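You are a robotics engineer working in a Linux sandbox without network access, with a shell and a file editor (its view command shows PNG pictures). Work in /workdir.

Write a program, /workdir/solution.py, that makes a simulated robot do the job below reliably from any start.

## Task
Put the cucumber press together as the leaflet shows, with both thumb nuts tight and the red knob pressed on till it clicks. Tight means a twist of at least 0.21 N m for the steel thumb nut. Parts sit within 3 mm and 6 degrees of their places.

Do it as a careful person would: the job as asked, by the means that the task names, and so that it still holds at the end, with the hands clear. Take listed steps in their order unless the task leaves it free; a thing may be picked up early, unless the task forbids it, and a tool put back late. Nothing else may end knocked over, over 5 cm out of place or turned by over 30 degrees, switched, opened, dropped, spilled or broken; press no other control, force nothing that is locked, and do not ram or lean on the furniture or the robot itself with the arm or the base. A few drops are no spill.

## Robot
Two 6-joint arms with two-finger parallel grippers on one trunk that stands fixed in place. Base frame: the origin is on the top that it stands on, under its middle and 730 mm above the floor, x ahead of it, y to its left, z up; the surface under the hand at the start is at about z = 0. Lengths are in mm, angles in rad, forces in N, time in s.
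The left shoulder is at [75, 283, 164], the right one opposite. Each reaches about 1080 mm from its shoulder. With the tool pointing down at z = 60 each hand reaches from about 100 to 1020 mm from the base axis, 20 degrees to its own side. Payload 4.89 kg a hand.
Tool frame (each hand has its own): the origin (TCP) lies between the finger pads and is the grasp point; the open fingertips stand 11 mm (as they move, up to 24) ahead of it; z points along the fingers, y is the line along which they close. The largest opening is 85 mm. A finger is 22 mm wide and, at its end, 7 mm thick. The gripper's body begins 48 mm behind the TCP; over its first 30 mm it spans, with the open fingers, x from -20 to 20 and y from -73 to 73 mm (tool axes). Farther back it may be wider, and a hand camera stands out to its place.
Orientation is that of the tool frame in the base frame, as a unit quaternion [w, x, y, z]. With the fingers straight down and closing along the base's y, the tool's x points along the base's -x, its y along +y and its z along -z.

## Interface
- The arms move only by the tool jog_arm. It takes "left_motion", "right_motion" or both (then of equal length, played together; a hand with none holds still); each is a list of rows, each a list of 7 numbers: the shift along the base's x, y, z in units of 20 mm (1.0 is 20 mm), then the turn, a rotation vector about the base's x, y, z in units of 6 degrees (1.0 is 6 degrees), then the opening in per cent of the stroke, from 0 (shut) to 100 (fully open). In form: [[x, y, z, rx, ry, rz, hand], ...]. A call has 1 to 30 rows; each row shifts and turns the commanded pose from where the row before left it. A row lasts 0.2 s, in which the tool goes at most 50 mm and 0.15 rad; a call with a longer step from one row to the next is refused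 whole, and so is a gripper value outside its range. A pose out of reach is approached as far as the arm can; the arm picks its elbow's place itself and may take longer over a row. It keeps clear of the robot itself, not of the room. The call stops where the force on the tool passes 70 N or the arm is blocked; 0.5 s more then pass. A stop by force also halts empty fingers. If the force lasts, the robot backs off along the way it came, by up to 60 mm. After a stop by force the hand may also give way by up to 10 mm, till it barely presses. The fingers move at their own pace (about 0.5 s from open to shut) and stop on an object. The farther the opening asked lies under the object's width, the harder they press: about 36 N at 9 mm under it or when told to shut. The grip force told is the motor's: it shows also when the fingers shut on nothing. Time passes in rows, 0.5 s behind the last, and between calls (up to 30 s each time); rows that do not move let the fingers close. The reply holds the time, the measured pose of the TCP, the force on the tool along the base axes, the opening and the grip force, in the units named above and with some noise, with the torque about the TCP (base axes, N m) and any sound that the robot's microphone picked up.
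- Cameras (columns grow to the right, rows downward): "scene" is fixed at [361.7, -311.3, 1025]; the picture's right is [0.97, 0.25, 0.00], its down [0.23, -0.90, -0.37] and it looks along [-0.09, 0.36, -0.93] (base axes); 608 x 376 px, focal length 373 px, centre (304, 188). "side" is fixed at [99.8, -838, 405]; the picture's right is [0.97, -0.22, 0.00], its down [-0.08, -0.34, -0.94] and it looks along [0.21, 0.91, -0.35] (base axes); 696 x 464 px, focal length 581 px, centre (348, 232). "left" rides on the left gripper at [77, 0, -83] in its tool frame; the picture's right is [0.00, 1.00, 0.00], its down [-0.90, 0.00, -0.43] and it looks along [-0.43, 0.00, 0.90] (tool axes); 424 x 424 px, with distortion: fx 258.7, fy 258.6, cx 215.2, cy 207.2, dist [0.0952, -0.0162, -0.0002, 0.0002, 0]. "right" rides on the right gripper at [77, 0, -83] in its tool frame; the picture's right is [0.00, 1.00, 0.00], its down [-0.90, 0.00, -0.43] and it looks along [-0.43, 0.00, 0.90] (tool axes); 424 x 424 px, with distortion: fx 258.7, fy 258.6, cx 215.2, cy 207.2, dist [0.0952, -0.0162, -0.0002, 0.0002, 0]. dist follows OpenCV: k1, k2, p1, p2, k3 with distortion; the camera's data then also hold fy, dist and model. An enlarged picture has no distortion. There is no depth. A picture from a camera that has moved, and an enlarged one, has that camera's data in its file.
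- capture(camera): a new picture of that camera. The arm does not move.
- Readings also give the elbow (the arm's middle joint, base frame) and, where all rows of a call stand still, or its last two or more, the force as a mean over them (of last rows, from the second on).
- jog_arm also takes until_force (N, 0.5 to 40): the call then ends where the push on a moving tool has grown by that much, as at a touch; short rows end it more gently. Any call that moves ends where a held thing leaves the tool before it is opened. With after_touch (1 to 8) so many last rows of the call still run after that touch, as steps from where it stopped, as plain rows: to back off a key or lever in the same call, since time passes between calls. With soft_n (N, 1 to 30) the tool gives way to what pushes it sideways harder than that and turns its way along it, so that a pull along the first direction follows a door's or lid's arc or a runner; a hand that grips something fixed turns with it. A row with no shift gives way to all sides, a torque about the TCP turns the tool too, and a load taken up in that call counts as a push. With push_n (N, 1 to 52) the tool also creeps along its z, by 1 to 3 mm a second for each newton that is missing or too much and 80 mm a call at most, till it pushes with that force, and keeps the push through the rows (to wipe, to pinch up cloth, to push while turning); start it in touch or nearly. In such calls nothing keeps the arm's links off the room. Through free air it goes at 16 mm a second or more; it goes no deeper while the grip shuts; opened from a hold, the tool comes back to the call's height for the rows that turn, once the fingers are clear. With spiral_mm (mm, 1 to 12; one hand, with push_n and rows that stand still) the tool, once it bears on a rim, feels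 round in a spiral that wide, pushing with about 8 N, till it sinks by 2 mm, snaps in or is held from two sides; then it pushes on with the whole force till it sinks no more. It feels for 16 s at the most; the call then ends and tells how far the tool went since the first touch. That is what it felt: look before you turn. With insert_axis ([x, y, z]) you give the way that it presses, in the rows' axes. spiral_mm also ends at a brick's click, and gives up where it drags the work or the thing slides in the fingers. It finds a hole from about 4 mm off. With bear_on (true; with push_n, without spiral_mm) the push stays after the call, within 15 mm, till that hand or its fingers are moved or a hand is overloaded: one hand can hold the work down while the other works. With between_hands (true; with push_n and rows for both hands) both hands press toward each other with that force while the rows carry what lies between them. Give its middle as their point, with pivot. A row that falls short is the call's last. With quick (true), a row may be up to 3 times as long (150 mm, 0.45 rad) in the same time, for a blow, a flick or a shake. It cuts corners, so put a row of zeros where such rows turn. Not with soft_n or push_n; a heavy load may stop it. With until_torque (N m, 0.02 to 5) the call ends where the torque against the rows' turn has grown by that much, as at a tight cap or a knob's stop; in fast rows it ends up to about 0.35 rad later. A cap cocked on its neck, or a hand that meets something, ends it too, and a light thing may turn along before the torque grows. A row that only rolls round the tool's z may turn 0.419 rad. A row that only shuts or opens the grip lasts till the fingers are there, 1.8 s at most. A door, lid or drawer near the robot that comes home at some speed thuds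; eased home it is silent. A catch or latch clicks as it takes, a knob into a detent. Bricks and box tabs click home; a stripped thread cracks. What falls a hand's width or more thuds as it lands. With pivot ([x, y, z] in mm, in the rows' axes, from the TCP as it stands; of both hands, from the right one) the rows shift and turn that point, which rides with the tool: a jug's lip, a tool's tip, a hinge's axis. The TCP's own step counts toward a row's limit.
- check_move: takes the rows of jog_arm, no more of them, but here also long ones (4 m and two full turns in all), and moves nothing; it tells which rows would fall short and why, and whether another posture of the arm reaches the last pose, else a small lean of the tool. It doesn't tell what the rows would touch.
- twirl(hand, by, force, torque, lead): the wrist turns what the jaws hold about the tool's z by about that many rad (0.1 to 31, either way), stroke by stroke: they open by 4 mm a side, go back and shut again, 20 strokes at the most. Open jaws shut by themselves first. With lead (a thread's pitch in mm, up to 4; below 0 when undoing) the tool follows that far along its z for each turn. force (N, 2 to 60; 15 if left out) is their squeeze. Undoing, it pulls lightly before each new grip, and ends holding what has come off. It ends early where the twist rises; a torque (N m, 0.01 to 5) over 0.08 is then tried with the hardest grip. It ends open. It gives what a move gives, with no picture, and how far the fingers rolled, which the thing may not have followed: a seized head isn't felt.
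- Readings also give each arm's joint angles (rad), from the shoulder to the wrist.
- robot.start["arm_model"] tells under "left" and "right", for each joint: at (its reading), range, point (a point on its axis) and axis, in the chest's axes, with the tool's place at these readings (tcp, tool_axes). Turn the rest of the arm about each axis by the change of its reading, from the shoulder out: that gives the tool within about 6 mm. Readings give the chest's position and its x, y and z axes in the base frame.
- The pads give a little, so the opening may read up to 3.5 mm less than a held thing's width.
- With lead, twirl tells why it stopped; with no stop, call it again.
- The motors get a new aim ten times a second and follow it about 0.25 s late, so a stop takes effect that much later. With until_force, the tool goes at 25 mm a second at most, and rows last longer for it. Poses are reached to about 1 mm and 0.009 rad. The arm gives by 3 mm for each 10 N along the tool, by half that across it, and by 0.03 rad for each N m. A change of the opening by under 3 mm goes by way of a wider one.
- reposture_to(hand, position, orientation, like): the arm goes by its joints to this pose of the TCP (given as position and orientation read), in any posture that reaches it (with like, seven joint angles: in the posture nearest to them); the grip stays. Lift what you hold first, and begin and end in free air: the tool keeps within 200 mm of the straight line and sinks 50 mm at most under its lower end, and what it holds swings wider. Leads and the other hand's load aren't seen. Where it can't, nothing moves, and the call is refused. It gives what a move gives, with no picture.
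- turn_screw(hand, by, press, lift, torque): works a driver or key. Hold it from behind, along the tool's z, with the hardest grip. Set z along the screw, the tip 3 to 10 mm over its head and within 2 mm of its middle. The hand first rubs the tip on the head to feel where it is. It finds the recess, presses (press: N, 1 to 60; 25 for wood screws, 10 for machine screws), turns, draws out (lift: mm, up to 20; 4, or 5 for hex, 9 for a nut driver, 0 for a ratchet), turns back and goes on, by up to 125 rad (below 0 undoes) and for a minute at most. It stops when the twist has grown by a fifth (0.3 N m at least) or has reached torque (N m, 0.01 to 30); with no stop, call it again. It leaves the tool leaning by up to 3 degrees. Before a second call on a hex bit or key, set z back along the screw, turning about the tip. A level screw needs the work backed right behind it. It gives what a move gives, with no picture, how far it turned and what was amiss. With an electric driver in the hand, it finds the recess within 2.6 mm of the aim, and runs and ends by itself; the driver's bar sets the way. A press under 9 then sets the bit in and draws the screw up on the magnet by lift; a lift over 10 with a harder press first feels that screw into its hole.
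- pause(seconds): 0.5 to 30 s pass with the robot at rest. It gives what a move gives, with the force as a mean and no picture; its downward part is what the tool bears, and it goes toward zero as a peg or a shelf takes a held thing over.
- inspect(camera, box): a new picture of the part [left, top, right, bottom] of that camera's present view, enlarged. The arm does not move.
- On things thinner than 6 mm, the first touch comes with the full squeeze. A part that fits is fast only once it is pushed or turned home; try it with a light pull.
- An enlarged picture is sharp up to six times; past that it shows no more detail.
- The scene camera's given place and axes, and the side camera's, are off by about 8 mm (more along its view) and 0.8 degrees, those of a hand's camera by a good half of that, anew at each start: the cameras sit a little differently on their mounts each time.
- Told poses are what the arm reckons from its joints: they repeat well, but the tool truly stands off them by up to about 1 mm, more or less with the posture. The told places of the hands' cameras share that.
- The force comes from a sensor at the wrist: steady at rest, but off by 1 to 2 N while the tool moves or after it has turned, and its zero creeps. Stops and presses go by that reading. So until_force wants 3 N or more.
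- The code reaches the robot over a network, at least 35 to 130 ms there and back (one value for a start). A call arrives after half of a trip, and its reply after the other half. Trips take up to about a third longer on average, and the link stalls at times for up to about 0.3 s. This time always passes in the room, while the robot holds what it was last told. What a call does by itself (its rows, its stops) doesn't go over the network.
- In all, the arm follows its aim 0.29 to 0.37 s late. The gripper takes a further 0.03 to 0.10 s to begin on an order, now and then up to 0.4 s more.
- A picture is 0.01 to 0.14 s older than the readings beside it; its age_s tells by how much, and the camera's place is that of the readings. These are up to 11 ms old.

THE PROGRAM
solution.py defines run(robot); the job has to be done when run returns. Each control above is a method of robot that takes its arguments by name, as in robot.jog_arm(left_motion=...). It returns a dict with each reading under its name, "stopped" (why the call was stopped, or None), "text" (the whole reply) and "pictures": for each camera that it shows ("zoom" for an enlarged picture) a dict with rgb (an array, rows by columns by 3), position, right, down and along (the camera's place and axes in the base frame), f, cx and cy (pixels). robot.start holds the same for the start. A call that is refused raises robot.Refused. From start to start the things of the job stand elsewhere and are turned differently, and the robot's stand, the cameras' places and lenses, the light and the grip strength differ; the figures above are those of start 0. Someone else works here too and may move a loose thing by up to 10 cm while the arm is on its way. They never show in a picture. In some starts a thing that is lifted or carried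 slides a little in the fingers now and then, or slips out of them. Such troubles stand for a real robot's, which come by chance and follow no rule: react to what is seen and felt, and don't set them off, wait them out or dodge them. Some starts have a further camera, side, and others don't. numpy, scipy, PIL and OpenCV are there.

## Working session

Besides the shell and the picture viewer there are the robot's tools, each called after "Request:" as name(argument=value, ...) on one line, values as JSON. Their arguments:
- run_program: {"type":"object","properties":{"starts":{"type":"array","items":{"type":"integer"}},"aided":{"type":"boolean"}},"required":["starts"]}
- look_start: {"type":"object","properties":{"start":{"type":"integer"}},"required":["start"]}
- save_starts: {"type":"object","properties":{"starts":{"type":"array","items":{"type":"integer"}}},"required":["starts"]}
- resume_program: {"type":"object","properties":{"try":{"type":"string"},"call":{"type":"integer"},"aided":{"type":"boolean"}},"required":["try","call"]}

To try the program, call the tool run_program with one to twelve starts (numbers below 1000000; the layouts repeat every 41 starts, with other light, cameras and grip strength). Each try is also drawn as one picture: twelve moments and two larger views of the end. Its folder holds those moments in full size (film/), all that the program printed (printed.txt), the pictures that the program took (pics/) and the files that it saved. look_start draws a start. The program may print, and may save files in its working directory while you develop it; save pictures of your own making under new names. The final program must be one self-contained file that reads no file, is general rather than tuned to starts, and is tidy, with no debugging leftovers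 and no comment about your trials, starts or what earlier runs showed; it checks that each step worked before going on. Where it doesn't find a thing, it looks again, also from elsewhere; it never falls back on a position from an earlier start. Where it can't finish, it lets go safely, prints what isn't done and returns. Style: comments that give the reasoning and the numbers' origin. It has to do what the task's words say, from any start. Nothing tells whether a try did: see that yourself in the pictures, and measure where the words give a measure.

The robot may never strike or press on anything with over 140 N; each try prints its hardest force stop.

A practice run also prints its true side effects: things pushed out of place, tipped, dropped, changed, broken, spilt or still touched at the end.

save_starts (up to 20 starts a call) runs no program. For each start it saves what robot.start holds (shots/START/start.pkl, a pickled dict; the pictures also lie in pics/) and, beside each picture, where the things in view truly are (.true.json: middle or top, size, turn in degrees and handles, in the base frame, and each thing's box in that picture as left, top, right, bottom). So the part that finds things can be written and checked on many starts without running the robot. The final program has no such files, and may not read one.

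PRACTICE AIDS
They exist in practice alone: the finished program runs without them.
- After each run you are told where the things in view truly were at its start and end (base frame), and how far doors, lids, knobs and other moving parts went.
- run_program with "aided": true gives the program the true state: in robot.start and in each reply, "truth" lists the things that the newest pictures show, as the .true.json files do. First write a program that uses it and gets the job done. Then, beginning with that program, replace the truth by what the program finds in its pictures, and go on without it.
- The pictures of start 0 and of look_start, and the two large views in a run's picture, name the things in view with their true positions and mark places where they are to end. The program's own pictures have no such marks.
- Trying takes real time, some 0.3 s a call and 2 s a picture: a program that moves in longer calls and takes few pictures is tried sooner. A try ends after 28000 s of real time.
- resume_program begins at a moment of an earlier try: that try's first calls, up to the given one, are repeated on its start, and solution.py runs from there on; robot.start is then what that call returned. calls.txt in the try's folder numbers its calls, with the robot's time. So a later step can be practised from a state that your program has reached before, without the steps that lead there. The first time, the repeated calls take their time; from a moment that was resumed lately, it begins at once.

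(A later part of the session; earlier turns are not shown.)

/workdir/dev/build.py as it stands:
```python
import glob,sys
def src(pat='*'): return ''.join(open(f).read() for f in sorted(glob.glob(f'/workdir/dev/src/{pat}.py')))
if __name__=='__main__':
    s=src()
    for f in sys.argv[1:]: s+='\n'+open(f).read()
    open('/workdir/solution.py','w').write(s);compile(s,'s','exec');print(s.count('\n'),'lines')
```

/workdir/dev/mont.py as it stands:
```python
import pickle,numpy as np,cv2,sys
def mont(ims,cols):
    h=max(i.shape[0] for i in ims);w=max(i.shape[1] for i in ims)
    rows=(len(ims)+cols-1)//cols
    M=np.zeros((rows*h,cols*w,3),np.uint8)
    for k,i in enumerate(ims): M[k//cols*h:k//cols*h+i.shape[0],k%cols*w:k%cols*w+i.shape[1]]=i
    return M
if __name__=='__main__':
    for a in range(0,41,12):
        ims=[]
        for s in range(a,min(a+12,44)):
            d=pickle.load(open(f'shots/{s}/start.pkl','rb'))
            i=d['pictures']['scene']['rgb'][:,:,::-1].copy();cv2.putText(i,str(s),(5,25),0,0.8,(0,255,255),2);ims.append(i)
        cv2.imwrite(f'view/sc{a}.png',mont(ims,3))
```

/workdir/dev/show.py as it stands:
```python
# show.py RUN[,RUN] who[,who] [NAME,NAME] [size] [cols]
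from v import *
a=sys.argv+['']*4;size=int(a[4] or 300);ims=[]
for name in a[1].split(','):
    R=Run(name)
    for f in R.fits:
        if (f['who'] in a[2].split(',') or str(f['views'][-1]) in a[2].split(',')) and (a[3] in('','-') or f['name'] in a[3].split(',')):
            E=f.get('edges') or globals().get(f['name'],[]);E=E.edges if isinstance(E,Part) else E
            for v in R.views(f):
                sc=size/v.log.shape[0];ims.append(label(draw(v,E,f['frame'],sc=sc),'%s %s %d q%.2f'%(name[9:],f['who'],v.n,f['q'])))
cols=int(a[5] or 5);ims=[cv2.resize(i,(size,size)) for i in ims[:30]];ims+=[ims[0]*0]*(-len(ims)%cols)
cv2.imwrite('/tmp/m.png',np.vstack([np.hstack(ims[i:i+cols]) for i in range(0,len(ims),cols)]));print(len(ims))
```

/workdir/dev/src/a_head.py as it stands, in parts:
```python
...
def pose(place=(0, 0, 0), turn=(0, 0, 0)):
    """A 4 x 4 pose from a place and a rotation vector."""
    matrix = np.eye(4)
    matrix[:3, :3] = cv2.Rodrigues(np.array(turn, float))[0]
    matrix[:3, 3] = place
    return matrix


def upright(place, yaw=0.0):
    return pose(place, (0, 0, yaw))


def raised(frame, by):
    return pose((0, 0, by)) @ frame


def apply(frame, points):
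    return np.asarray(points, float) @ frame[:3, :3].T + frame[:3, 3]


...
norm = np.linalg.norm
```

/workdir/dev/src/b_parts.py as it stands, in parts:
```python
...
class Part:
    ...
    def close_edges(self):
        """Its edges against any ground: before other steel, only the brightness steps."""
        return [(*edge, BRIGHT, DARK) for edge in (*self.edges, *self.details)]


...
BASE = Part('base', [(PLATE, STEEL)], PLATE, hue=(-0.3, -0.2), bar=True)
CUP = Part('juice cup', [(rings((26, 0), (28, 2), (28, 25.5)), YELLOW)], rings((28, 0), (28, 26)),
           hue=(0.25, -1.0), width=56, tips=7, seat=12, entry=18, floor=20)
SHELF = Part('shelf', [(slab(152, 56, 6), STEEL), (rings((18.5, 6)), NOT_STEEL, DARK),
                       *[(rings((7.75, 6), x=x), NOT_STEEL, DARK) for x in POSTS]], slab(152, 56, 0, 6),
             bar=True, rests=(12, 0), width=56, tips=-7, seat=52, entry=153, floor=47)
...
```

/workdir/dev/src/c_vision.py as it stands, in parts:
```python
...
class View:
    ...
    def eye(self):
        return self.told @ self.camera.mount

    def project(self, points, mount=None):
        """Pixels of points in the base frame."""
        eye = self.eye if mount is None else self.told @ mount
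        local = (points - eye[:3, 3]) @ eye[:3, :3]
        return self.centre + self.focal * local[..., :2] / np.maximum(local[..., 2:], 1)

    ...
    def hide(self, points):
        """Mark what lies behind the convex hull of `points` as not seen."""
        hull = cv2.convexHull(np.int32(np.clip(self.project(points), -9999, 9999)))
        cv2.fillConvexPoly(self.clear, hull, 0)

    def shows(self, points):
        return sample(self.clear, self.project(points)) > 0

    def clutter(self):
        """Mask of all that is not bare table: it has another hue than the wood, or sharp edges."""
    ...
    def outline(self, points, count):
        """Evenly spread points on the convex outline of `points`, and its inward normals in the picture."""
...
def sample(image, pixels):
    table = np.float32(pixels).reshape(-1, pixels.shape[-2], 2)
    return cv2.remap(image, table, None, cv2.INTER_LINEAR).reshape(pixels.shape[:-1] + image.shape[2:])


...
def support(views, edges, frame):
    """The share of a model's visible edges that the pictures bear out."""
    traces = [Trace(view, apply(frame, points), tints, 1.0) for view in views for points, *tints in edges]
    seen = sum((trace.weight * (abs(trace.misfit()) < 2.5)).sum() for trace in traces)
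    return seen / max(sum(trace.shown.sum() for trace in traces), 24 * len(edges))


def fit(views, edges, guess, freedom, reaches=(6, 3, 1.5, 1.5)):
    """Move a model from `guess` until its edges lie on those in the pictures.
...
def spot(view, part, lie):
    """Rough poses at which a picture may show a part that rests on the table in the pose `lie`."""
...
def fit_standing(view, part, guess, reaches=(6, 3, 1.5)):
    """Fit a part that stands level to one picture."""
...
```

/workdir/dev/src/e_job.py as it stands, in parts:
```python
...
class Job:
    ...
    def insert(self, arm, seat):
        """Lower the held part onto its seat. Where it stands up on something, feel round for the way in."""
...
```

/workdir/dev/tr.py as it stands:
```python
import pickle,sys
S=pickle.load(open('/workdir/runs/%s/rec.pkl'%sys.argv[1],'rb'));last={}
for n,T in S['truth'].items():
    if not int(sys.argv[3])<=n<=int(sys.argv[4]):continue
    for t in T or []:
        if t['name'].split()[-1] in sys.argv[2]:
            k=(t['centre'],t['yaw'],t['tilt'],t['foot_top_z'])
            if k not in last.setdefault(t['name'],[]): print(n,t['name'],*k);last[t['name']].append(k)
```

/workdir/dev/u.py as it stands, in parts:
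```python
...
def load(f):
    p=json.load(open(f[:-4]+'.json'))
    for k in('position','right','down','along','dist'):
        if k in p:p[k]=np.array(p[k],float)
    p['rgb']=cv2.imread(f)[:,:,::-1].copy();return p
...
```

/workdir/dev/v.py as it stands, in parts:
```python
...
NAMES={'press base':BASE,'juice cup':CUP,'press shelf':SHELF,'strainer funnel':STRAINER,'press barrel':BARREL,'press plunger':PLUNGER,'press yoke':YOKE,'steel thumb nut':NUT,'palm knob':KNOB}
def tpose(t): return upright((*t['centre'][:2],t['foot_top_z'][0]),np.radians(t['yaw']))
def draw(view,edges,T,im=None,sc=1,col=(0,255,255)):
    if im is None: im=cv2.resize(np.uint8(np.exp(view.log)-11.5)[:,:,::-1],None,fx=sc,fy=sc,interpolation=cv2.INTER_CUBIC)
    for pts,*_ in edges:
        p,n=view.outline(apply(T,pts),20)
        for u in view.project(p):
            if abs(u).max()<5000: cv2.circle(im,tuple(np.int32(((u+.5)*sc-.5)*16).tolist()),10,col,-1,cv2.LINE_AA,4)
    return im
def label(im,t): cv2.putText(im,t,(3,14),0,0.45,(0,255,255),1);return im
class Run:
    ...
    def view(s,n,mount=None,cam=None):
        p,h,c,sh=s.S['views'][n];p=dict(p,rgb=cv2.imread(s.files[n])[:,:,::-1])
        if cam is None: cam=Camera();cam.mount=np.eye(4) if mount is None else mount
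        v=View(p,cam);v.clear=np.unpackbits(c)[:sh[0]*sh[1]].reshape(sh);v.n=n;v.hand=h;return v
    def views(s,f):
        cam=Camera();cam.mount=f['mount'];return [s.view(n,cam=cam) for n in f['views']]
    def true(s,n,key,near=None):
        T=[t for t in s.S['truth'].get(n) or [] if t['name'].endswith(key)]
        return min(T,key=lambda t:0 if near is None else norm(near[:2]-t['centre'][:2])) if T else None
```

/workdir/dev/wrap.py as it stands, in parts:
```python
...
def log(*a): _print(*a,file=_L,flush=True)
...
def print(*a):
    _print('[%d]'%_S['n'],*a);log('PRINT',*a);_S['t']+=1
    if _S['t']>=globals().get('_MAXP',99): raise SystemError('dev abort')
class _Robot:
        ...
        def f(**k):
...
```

View /tmp/m.png

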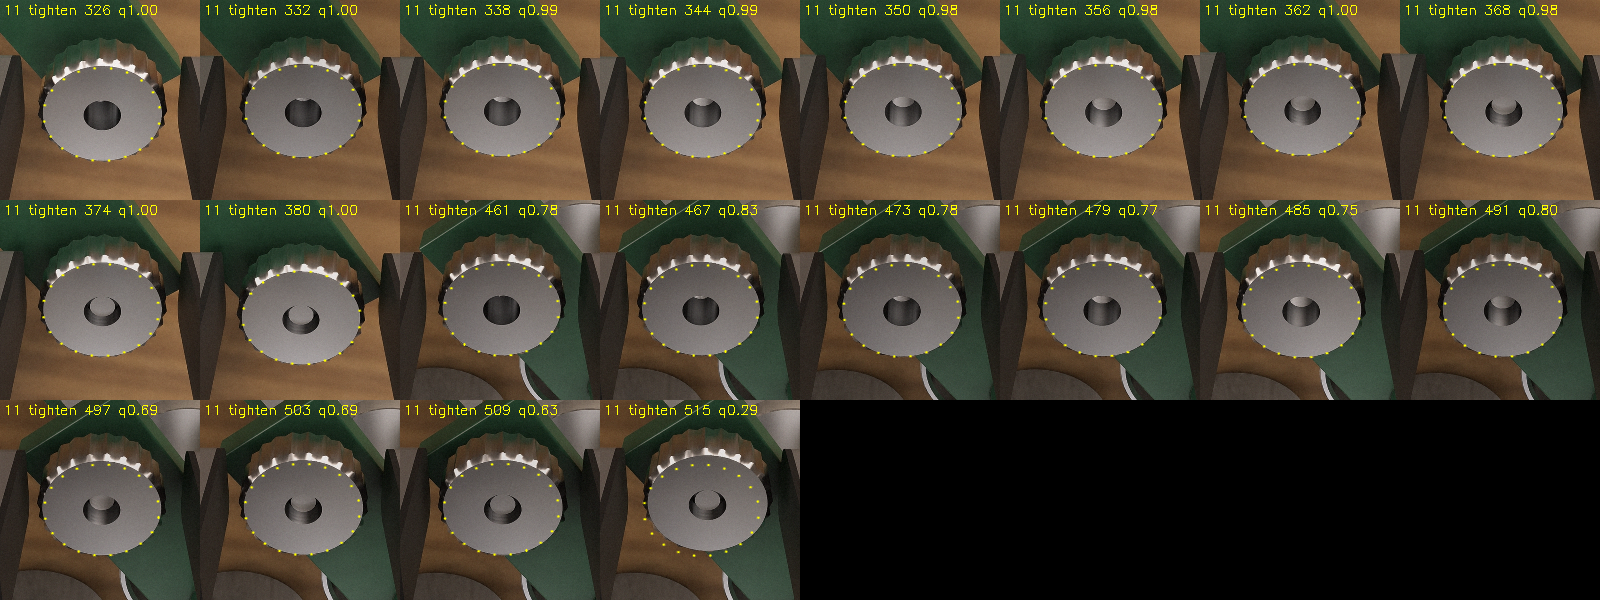

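```bash
cd /workdir; dev/L 020_start11 503 516 170; python3 - <<'E'
import pickle
for s in (11,6):
    S=pickle.load(open('/workdir/runs/020_start%d/rec.pkl'%s,'rb'));last=None
    for n,T in S['truth'].items():
        for t in T or []:
            if t['name']=='press base':
                k=(t['centre'],t['yaw'])
                if k!=last: print(s,n,k);last=k
E
```

```text
504 658s r open_to<tighten n1 [231.5,-17.2,163.8] F [0.7,0.4,1.2] M [0.36,0.1,-0.01] w 29.1 6.9 
505 661s r tighten n12 [232.7,-17.6,163.3] F [1.4,4.1,-1.7] M [-0.53,-0.05,0.03] w 29.6 7.3 
506 662s r open_to<tighten n1 [231.5,-17.6,163.4] F [-0.8,3.0,-1.3] M [-0.62,-0.05,-0.07] w 40.0 0.1 
507 665s r tighten n12 [231.7,-18.0,163.4] F [0.7,-1.3,-0.1] M [0.28,0.07,0.01] w 40.0 0.0 
508 666s r move<tighten n1 [231.3,-17.8,162.3] F [0.1,-1.8,0.3] M [0.32,-0.01,0.01] w 40.0 0.1 
 FIT tighten NUT [509] q0.63 [231.2 -17.3 137.6] d [ 0. -0. -1.4] [0. 0. 0.] ERR [-1.8 -0.3 -1.4] tilt 0/0.0
510 667s r open_to<tighten n1 [231.4,-17.4,162.5] F [0.9,0.7,0.4] M [0.36,0.09,-0.01] w 28.8 4.6 
511 670s r tighten n12 [233.7,-16.7,163.6] F [6.3,6.3,-0.1] M [-0.68,-0.15,-0.01] w 29.6 6.4 
512 671s r open_to<tighten n1 [233.8,-16.6,163.6] F [-0.7,3.8,-1.8] M [-0.72,-0.05,-0.04] w 40.0 0.1 
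513 674s r tighten n12 [231.4,-17.5,162.5] F [0.8,-1.2,0.4] M [0.26,0.1,-0.01] w 40.0 0.0 
514 675s r move<tighten n1 [231.5,-17.5,162.5] F [0.4,-1.9,0.4] M [0.35,0.03,-0.01] w 40.0 0.1 
 FIT tighten NUT [515] q0.29 [231.2 -17.3 137.8] d [ 0. 0. -1.2] [0. 0. 0.] ERR [-2.8 0.7 -1.2] tilt 0/0.0
PRINT Setback: the thumb nut is not on its stud.
516 676s r move<recover n3 [231.1,-17.7,221.8] F [-0.1,-1.9,0.0] M [0.38,-0.02,-0.02] w 40.0 0.1 
11 11 ([190.0, -58.0, 76.0], -136.0)
11 380 ([189.0, -58.0, 76.0], -137.0)
11 515 ([190.0, -58.0, 76.0], -138.0)
6 11 ([240.0, -50.0, 76.0], -90.0)
6 319 ([239.0, -51.0, 76.0], -90.0)
6 353 ([240.0, -51.0, 76.0], -90.0)
6 389 ([239.0, -51.0, 76.0], -91.0)
6 500 ([238.0, -51.0, 76.0], -91.0)
```

```bash
cd /workdir; dev/L 020_start2 10 100 250 | grep -v "travel<\|calibrate" | head -30; python3 dev/tr.py 020_start2 cup 0 100; echo; dev/L 020_start5 10 180 200 | grep  "PRINT\|CUP\|cup" | head -40;python3 dev/tr.py 020_start5 cup 0 200
```

```text
 SEARCH base [11,12,15,16,19,20] [array([368.,-53., 0.]),array([391.,-40., 0.]),array([562., 9., 0.]),array([337.,-71., 0.])] 4.4s
 SEARCH juice cup [11,12,15,16,19,20] [] 0.5s
 SEARCH barrel [11,12,15,16,19,20] [array([ 348.,-188., 0.]),array([194., 44., 0.])] 0.9s
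 SEARCH thumb nut [11,12,15,16,19,20] [array([ 469.,-179., 0.]),array([ 186.,-139., 0.]),array([ 323.,-500., 0.]),array([ 259.,-501., 0.])] 0.8s
 SEARCH barrel [23] [array([ 346.,-188., 0.])] 0.2s
 SEARCH barrel [26] [array([ 346.,-191., 0.])] 0.2s
 SEARCH barrel [29] [array([ 345.,-188., 0.])] 0.2s
 SEARCH barrel [32] [array([ 339.,-193., 0.])] 0.1s
 SEARCH barrel [35] [array([ 340.,-191., 0.])] 0.1s
 SEARCH barrel [38] [array([ 344.,-199., 0.])] 0.1s
 SEARCH barrel [41] [array([ 343.,-198., 0.])] 0.1s
 SEARCH barrel [44] [array([ 343.,-200., 0.])] 0.1s
 MOUNT [-0.9 -0.08 1.72] [-0.63 -0.24 -0.25] miss [0.18 0.36 0.08 0.12 0.07 0.2 0.21 0.17]
 SEARCH juice cup [11,12,15,16,19,20] [] 0.5s
 SEARCH barrel [11,12,15,16,19,20] [array([ 344.,-193., 0.]),array([198., 49., 0.])] 0.7s
 SEARCH thumb nut [11,12,15,16,19,20] [array([ 465.,-185., 0.]),array([ 183.,-145., 0.]),array([ 255.,-508., 0.]),array([312.,326., 0.])] 0.6s
 SEARCH barrel [49] [array([ 345.,-187., 0.])] 0.2s
 SEARCH barrel [52] [array([ 345.,-188., 0.])] 0.1s
 SEARCH barrel [55] [array([ 345.,-188., 0.])] 0.1s
 SEARCH barrel [58] [array([ 338.,-194., 0.])] 0.1s
 SEARCH barrel [61] [array([ 339.,-193., 0.])] 0.1s
 SEARCH barrel [64] [array([ 344.,-200., 0.])] 0.1s
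 SEARCH barrel [67] [array([ 345.,-200., 0.])] 0.1s
 SEARCH barrel [70] [array([ 344.,-201., 0.])] 0.1s
 MOUNT [4.18 1.36 2.13] [-0.34 0.1 0.12] miss [0.19 0.23 0.16 0.13 0.1 0.14 0.19 0.14]
 SEARCH juice cup [11,12,15,16,19,20] [] 0.5s
PRINT Setback: the juice cup was not found within reach.
 SEARCH base [75,76,79,80,83,84] [array([371.,-47., 0.]),array([566., 15., -0.]),array([396.,-33., 0.]),array([349.,257., 0.])] 5.3s
 FIT locate BASE [87] q0.77 [371. -47.7 0. ] d [ 0.4 -0.2 0. ] [ 0. 0. -0.] ERR [-0. 1.3 0.5] tilt 0/0.0
 FIT seated CUP [90,93] q0.66 [370.9 -48. 8.5] d [-0.2 -0.2 -3.5] [ 0.1 0. -0. ] ERR [ 83. -161.1 8.5] tilt 0/0.1
11 juice cup [288.0, 113.0, 13.0] -80.0 0 [0.0, 26.0]

 SEARCH juice cup [11,12,15,16,19,20] [array([131., 68., 0.])] 0.5s
 SEARCH juice cup [11,12,15,16,19,20] [array([134., 70., 0.])] 0.4s
 SEARCH juice cup [74] [array([132., 61., 0.])] 0.1s
 FIT calibrate CUP [74] q1.00 [132.6 62.2 -13.8] d [ 0.9 1.2 -13.8] [0. 0. 0.] ERR [ -1.4 -7.8 -13.8] tilt 0/0.0
 SEARCH juice cup [77] [] 0.1s
 SEARCH juice cup [80] [] 0.1s
 SEARCH juice cup [83] [] 0.1s
 SEARCH juice cup [105] [] 0.1s
 SEARCH juice cup [110] [] 0.1s
 SEARCH juice cup [113] [] 0.1s
 SEARCH juice cup [116] [array([141., 71., 0.])] 0.1s
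 FIT calibrate CUP [116] q1.00 [140.7 71.4 -13.3] d [ -0.7 0.5 -13.3] [0. 0. 0.] ERR [ 6.7 1.4 -13.3] tilt 0/0.0
 SEARCH juice cup [11,12,15,16,19,20] [array([134., 70., 0.])] 0.5s
 FIT locate CUP [145] q1.00 [133.7 69.9 0. ] d [-0. -0. 0.] [0. 0. 0.] ERR [-0.3 -0.1 0. ] tilt 0/0.0
 FIT pick CUP [150] q0.02 [134. 70.6 0. ] d [0.1 0.4 0. ] [0. 0. 0.] ERR [ 61. -49.4 0. ] tilt 0/0.0
PRINT Setback: the juice cup has been moved.
 FIT seated CUP [170,173] q0.56 [424.1 11.1 9.4] d [-0.7 -0. -2.6] [ 0.1 0.1 -0. ] ERR [ 357.1 -113.9 9.4] tilt 0/0.1
11 juice cup [134.0, 70.0, 13.0] -132.0 0 [0.0, 26.0]
150 juice cup [73.0, 120.0, 13.0] -132.0 0 [0.0, 26.0]
155 juice cup [67.0, 125.0, 13.0] -132.0 0 [0.0, 26.0]
```

```bash
cd /workdir/dev; cat > hue.py <<'E'
from v import *
np.set_printoptions(precision=2,suppress=True,linewidth=200)
for key,part in NAMES.items():
    out=[]
    for name in sys.argv[1:]:
        R=Run(name);H=[]
        for n in sorted(R.S['views'])[:22]:
            v=R.view(n)
            for t in R.S['truth'].get(n) or []:
                if t['name']!=key: continue
                frame,share=fit_standing(v,part,tpose(t),(10,5,2.5))
                rim=v.outline(apply(frame,part.edges[0][0]),40)[0]
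                if share*v.shows(rim).mean()<0.6: continue
                colour=sample(v.log,v.project(0.7*rim+0.3*rim.mean(0)))
                H.append(np.median(colour[:,::2]-colour[:,1:2],0))
        if H: out+=H
    out=np.array(out);print(key,len(out),'min',out.min(0),'med',np.median(out,0),'max',out.max(0),'worst',np.sort(norm(out-part.hue,axis=1))[[-10,-3,-1]])
E
python3 hue.py $(cd ../runs; ls -d 020_* 019_*)
```

```text
press base 13 min [-0.46 -0.33] med [-0.37 -0.25] max [-0.28 -0.19] worst [0.08 0.14 0.18]
juice cup 57 min [ 0.13 -1.26] med [ 0.27 -1.  ] max [ 0.32 -0.37] worst [0.2  0.27 0.64]Traceback (most recent call last):
  File "/workdir/dev/hue.py", line 17, in <module>
    out=np.array(out);print(key,len(out),'min',out.min(0),'med',np.median(out,0),'max',out.max(0),'worst',np.sort(norm(out-part.hue,axis=1))[[-10,-3,-1]])
                                                                                                          ~~~~~~~~~~~~~~~~~~~~~~~~~~~~~~~~~~^^^^^^^^^^^^^
IndexError: index -10 is out of bounds for axis 0 with size 6
```

```bash
cd /workdir/dev; cat > /tmp/a.py <<'E'
import sys;sys.path.insert(0,'/workdir/dev')
from v import *
np.set_printoptions(precision=2,suppress=True,linewidth=200)
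ims=[]
for s,ns in ((2,(15,16,19,20)),(5,(77,80,105,110))):
  R=Run('020_start%d'%s)
  for n in ns:
    v=R.view(n);t=R.true(n,'cup');part=CUP
    if not t: continue
    frame,share=fit_standing(v,part,tpose(t),(10,5,2.5))
    rim=v.outline(apply(frame,part.edges[0][0]),40)[0]
    colour=sample(v.log,v.project(0.7*rim+0.3*rim.mean(0)))
    print(s,n,'%.2f'%share,v.shows(rim).mean(),np.median(colour[:,::2]-colour[:,1:2],0),[f[:2,3] for f in spot(v,part,np.eye(4))])
    sc=300/v.log.shape[0]
    im=draw(v,part.edges,frame,sc=sc)
    ims.append(np.vstack([label(im,'%d %d'%(s,n)),cv2.resize(np.dstack([v.clutter()*255]*3),(300,300))]))
cv2.imwrite('/tmp/m.png',np.hstack(ims)[:,:])
E
python3 /tmp/a.py
```

```text
2 15 1.00 1.0 [ 0.13 -0.39] [array([286., 108.]), array([302., 240.]), array([390., 216.]), array([346., 228.])]
2 16 1.00 1.0 [ 0.13 -0.37] [array([286., 108.]), array([182.,  56.]), array([298., 240.]), array([346., 228.])]
2 19 0.85 0.425 [0. 0.] [array([390., 212.]), array([298., 236.]), array([282., 108.]), array([322., 168.])]
2 20 0.88 0.425 [0. 0.] [array([298., 236.]), array([322., 168.]), array([282., 108.]), array([-34., 352.])]
5 77 0.30 1.0 [ 0.2  -0.93] [array([134.,  64.]), array([162.,   4.]), array([122.,   0.]), array([182.,  76.])]
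5 80 0.34 1.0 [ 0.21 -1.04] [array([142.,  68.]), array([106.,  52.]), array([158.,   4.]), array([162., 116.])]
5 105 0.34 1.0 [ 0.24 -0.96] [array([130.,  68.]), array([82., 80.]), array([146.,   4.]), array([150.,  12.])]
5 110 0.31 1.0 [ 0.23 -0.91] [array([130.,  68.]), array([162.,  96.]), array([154.,  12.]), array([86., 88.])]
```

View /tmp/m.png

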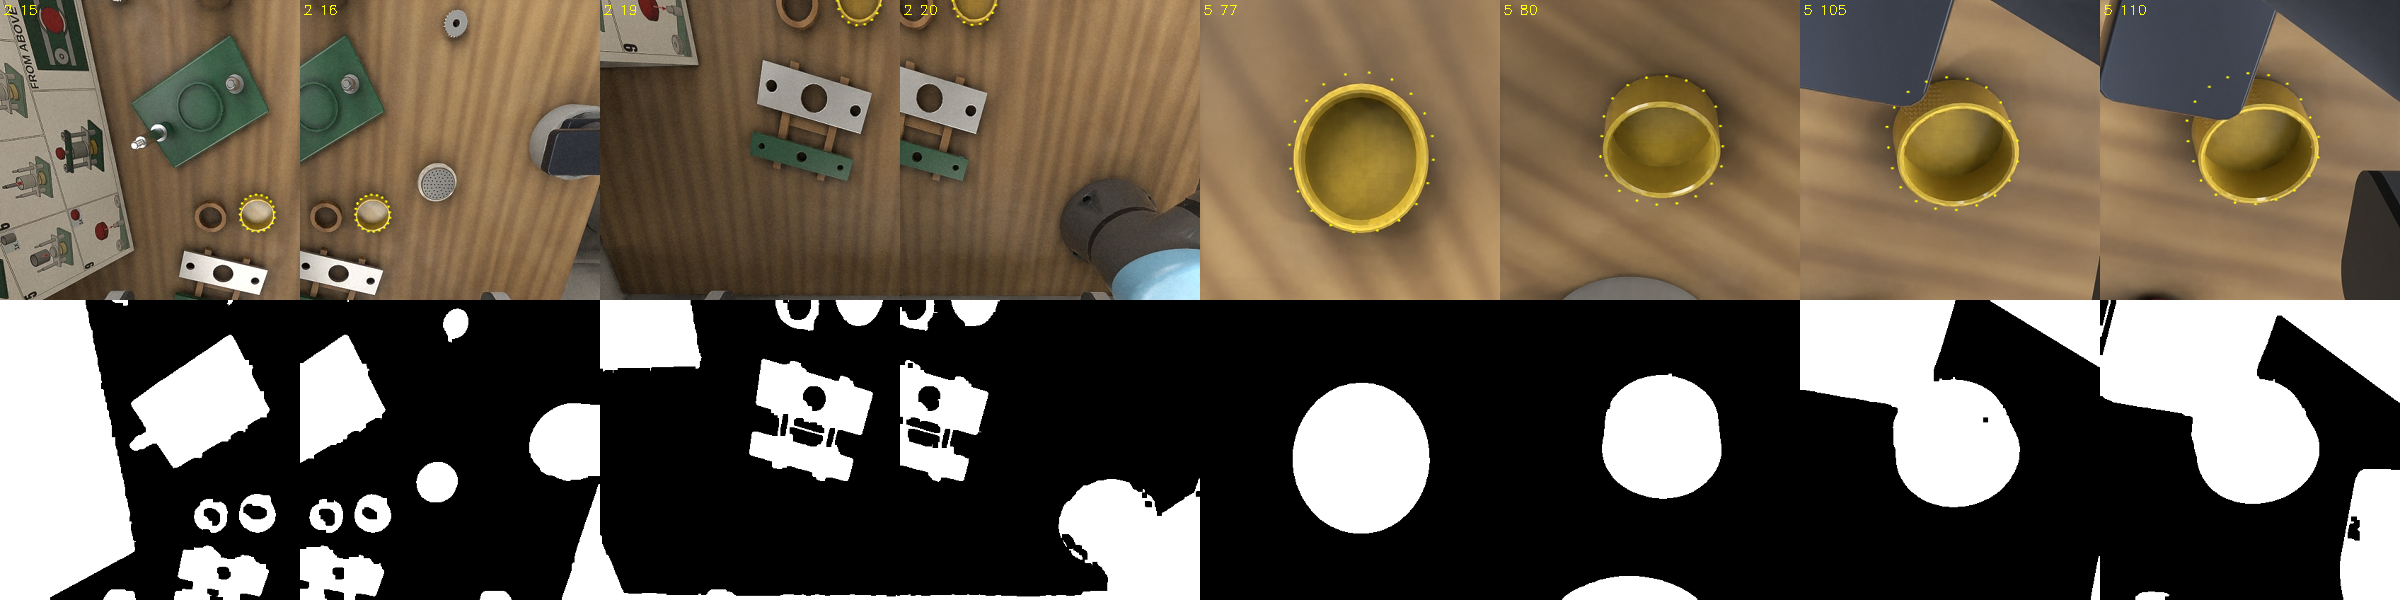

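```bash
cd /workdir/dev; cat > hue.py <<'E'
from v import *
np.set_printoptions(precision=2,suppress=True,linewidth=200)
T={k:[] for k in NAMES};F={k:[] for k in NAMES}
for name in sys.argv[1:]:
    R=Run(name);M=[f['mount'] for f in R.fits if f['who']=='locate' and R.S['views'][f['views'][0]][1]=='right']
    if not M: continue
    for n in sorted(R.S['views'])[:6]:
        v=R.view(n,M[0])
        for key,part in NAMES.items():
            if part.bar and key!='press yoke': continue
            for rough in spot(v,part,pose((0,0,part.rests[0]))):
                frame,share=fit_standing(v,part,rough)
                rim=v.outline(apply(frame,part.edges[0][0]),40)[0]
                share*=v.shows(rim).mean()
                if share<0.45: continue
                colour=sample(v.log,v.project(np.concatenate([k*rim+(1-k)*rim.mean(0) for k in (.7,.9)])))
                d=norm(colour[:,::2]-colour[:,1:2]-part.hue,axis=1)
                t=min(R.S['truth'][n],key=lambda t:norm(frame[:2,3]-t['centre'][:2]),default=None)
                nm=t['name'] if t and norm(frame[:2,3]-t['centre'][:2])<12 else '-'
                (T if nm==key else F)[key].append((round(float(np.quantile(d,.3)),2),round(float(share),2),nm[-6:]))
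for k in NAMES:
    if T[k]: print(k,len(T[k]),'worst true',sorted(T[k])[-3:],'\n   false',len(F[k]),sorted(set(f for f in F[k] if f[1]>.6))[::max(1,len(F[k])//14)][:16])
E
python3 hue.py $(cd ../runs; ls -d 020_* 019_*)
```

```text
juice cup 5 worst true [(0.21, 1.0, 'ce cup'), (0.22, 1.0, 'ce cup'), (0.22, 1.0, 'ce cup')] 
   false 12 [(0.92, 0.88, 'funnel'), (0.92, 0.91, 'funnel')]
strainer funnel 9 worst true [(0.06, 0.88, 'funnel'), (0.06, 0.93, 'funnel'), (0.06, 0.96, 'funnel')] 
   false 7 []
press barrel 8 worst true [(0.1, 0.99, 'barrel'), (0.11, 1.0, 'barrel'), (0.12, 1.0, 'barrel')] 
   false 10 [(0.4, 0.69, 's base'), (0.42, 0.71, 's base')]
press plunger 10 worst true [(0.05, 0.92, 'lunger'), (0.05, 0.98, 'lunger'), (0.05, 1.0, 'lunger')] 
   false 61 [(0.03, 0.78, 'funnel'), (0.21, 0.63, '-'), (0.33, 0.65, 'r rest'), (0.37, 0.74, 'r rest'), (0.43, 0.79, 'r rest'), (0.53, 0.62, '-'), (0.6, 0.61, '-')]
press yoke 15 worst true [(0.2, 0.55, 's yoke'), (0.24, 0.92, 's yoke'), (0.24, 1.0, 's yoke')] 
   false 77 [(0.07, 0.74, '-'), (0.25, 0.66, '-')]
steel thumb nut 25 worst true [(0.1, 0.78, 'mb nut'), (0.1, 0.78, 'mb nut'), (0.15, 0.77, 'mb nut')] 
   false 79 [(0.08, 0.64, 'd cell'), (0.09, 0.65, 'd cell'), (0.14, 0.66, '-'), (0.17, 0.74, 'd cell')]
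palm knob 22 worst true [(0.18, 1.0, 'm knob'), (0.24, 1.0, 'm knob'), (0.24, 1.0, 'm knob')] 
   false 4 []
```

```bash
cd /workdir/dev; python3 show.py 020_start6,020_start2,020_start8 sight_seat BARREL,STRAINER,PIN 250 7; grep -h "FIT locate\|FIT pick" ../runs/020_start*/log.txt | grep -v BASE | sed 's/  */ /g' | awk '{o=$2" "$3" "$5; sub(/.*ERR/,""); sub(/tilt.*/,""); gsub(/[][]/,""); e=sqrt($1*$1+$2*$2); split(o,a," "); k=a[1]" "a[2]; r[k]=r[k]" "substr(a[3],2) (e>1.6?sprintf("(%.0f)",e):"")} END{for(k in r) print k, r[k]}' | sort
```

```text
7
locate BARREL  1.00 0.99 0.96 1.00 1.00 1.00 0.97 0.95 1.00
locate CUP  1.00 1.00 1.00 1.00 1.00 1.00 1.00 1.00
locate KNOB  1.00 1.00
locate NUT  0.97 0.95(2) 0.97 0.97 0.94 0.93 0.94 0.38(169) 0.50(257) 0.44(232) 0.33(377)
locate PLUNGER  1.00 1.00 1.00 0.43(480) 1.00 0.40(421) 0.41(421) 1.00 1.00 1.00(2) 1.00
locate SHELF  0.99 0.95 1.00 0.73 1.00 1.00 0.96 1.00 1.00 0.91 0.93(2) 0.98
locate STRAINER  1.00 1.00 1.00 1.00 1.00 1.00 1.00 1.00
locate YOKE  1.00 1.00 1.00 1.00 1.00 1.00 1.00
pick BARREL  0.97 1.00 0.98 0.99 1.00 0.98 0.97 0.96 0.97
pick CUP  0.99 1.00 1.00 1.00 0.02(78) 1.00 0.99 1.00
pick KNOB  1.00 0.97
pick NUT  0.99 0.96 0.99 0.91 0.99 0.99 0.97
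pick PLUNGER  0.54(3) 0.89 0.91 0.90 0.90 0.90 0.90 0.88
pick SHELF  1.00 1.00 1.00 0.54 1.00 1.00 0.99 0.99 0.99 1.00 0.98 0.99
pick STRAINER  0.98 1.00 0.97 0.99 0.96 0.97 0.90 0.98
pick YOKE  1.00 1.00 1.00 0.95 1.00 1.00 1.00
```

View /tmp/m.png

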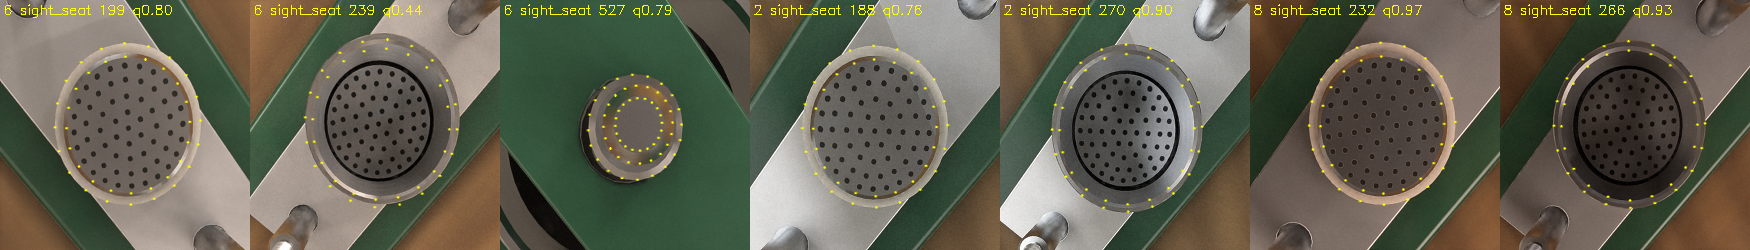

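```bash
cd /workdir/dev; cat > /tmp/a.py <<'E'
import sys;sys.path.insert(0,'/workdir/dev')
from v import *
np.set_printoptions(precision=2,suppress=True,linewidth=200)
out={};B=[]
for name in sys.argv[1:]:
    R=Run(name)
    for f in R.fits:
        if f['who']=='seated' and f['name'] in('CUP','YOKE','KNOB'):
            p=globals()[f['name']];V=R.views(f)
            out.setdefault(f['name'],[]).append('%.2f>%.2f/%.2f'%(f['q'],support(V,[*p.edges,*p.details],f['frame']),support(V,p.close_edges[:1],f['frame'])))
        if f['who']=='locate' and f['name']=='BASE':
            v=R.views(f)[0];t=R.true(v.n,'base')
            if not t: continue
            T=tpose(t);T[2,3]=0
            g=T@upright((2,-2,0),.02)
            v.hide(apply(raised(g,SHELF.seat),SHELF.body*1.05))
            fr,q=fit_standing(v,BASE,g,(10,5,2.5))
            fr2,q2=fit([v],BASE.edges,g,(10,10,0,0,0,.2),(10,5,2.5,1.5))
            B.append((f['q'],norm((f['frame']-T)[:2,3]),q,norm((fr-T)[:2,3]),q2,norm((fr2-T)[:2,3])))
for k in out: print(k,*sorted(out[k]))
B=np.array(B);print(np.quantile(B,[0,.05,.2,.5,.8,.95,1],axis=0))
E
python3 /tmp/a.py $(cd ../runs; ls -d 020_* 019_*)
```

```text
CUP 0.56>0.06/0.56 0.66>0.04/0.66 0.95>0.96/0.95 0.97>0.99/0.97 0.98>1.00/0.98 0.99>0.91/0.99 0.99>0.98/0.99 1.00>0.96/1.00 1.00>0.99/1.00 1.00>0.99/1.00 1.00>1.00/1.00
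YOKE 0.45>0.03/0.18 0.52>0.02/0.19 0.77>0.53/0.96 0.80>0.56/0.88 0.81>0.57/0.86 0.83>0.61/0.99 0.86>0.58/0.97
KNOB 0.78>0.64/0.67 0.81>0.68/0.67 0.98>0.95/0.98 1.00>0.99/1.00
[[ 0.37  0.05  0.17  0.05  0.12  0.06]
 [ 0.46  0.26  0.59  0.23  0.59  0.22]
 [ 0.58  0.58  0.74  0.52  0.74  0.52]
 [ 0.7   1.08  0.84  1.2   0.84  1.1 ]
 [ 0.81  1.66  0.95  1.65  0.95  1.68]
 [ 0.9   2.24  0.99  2.09  0.99  2.15]
 [ 1.   13.76  1.    4.72  1.    4.71]]
```

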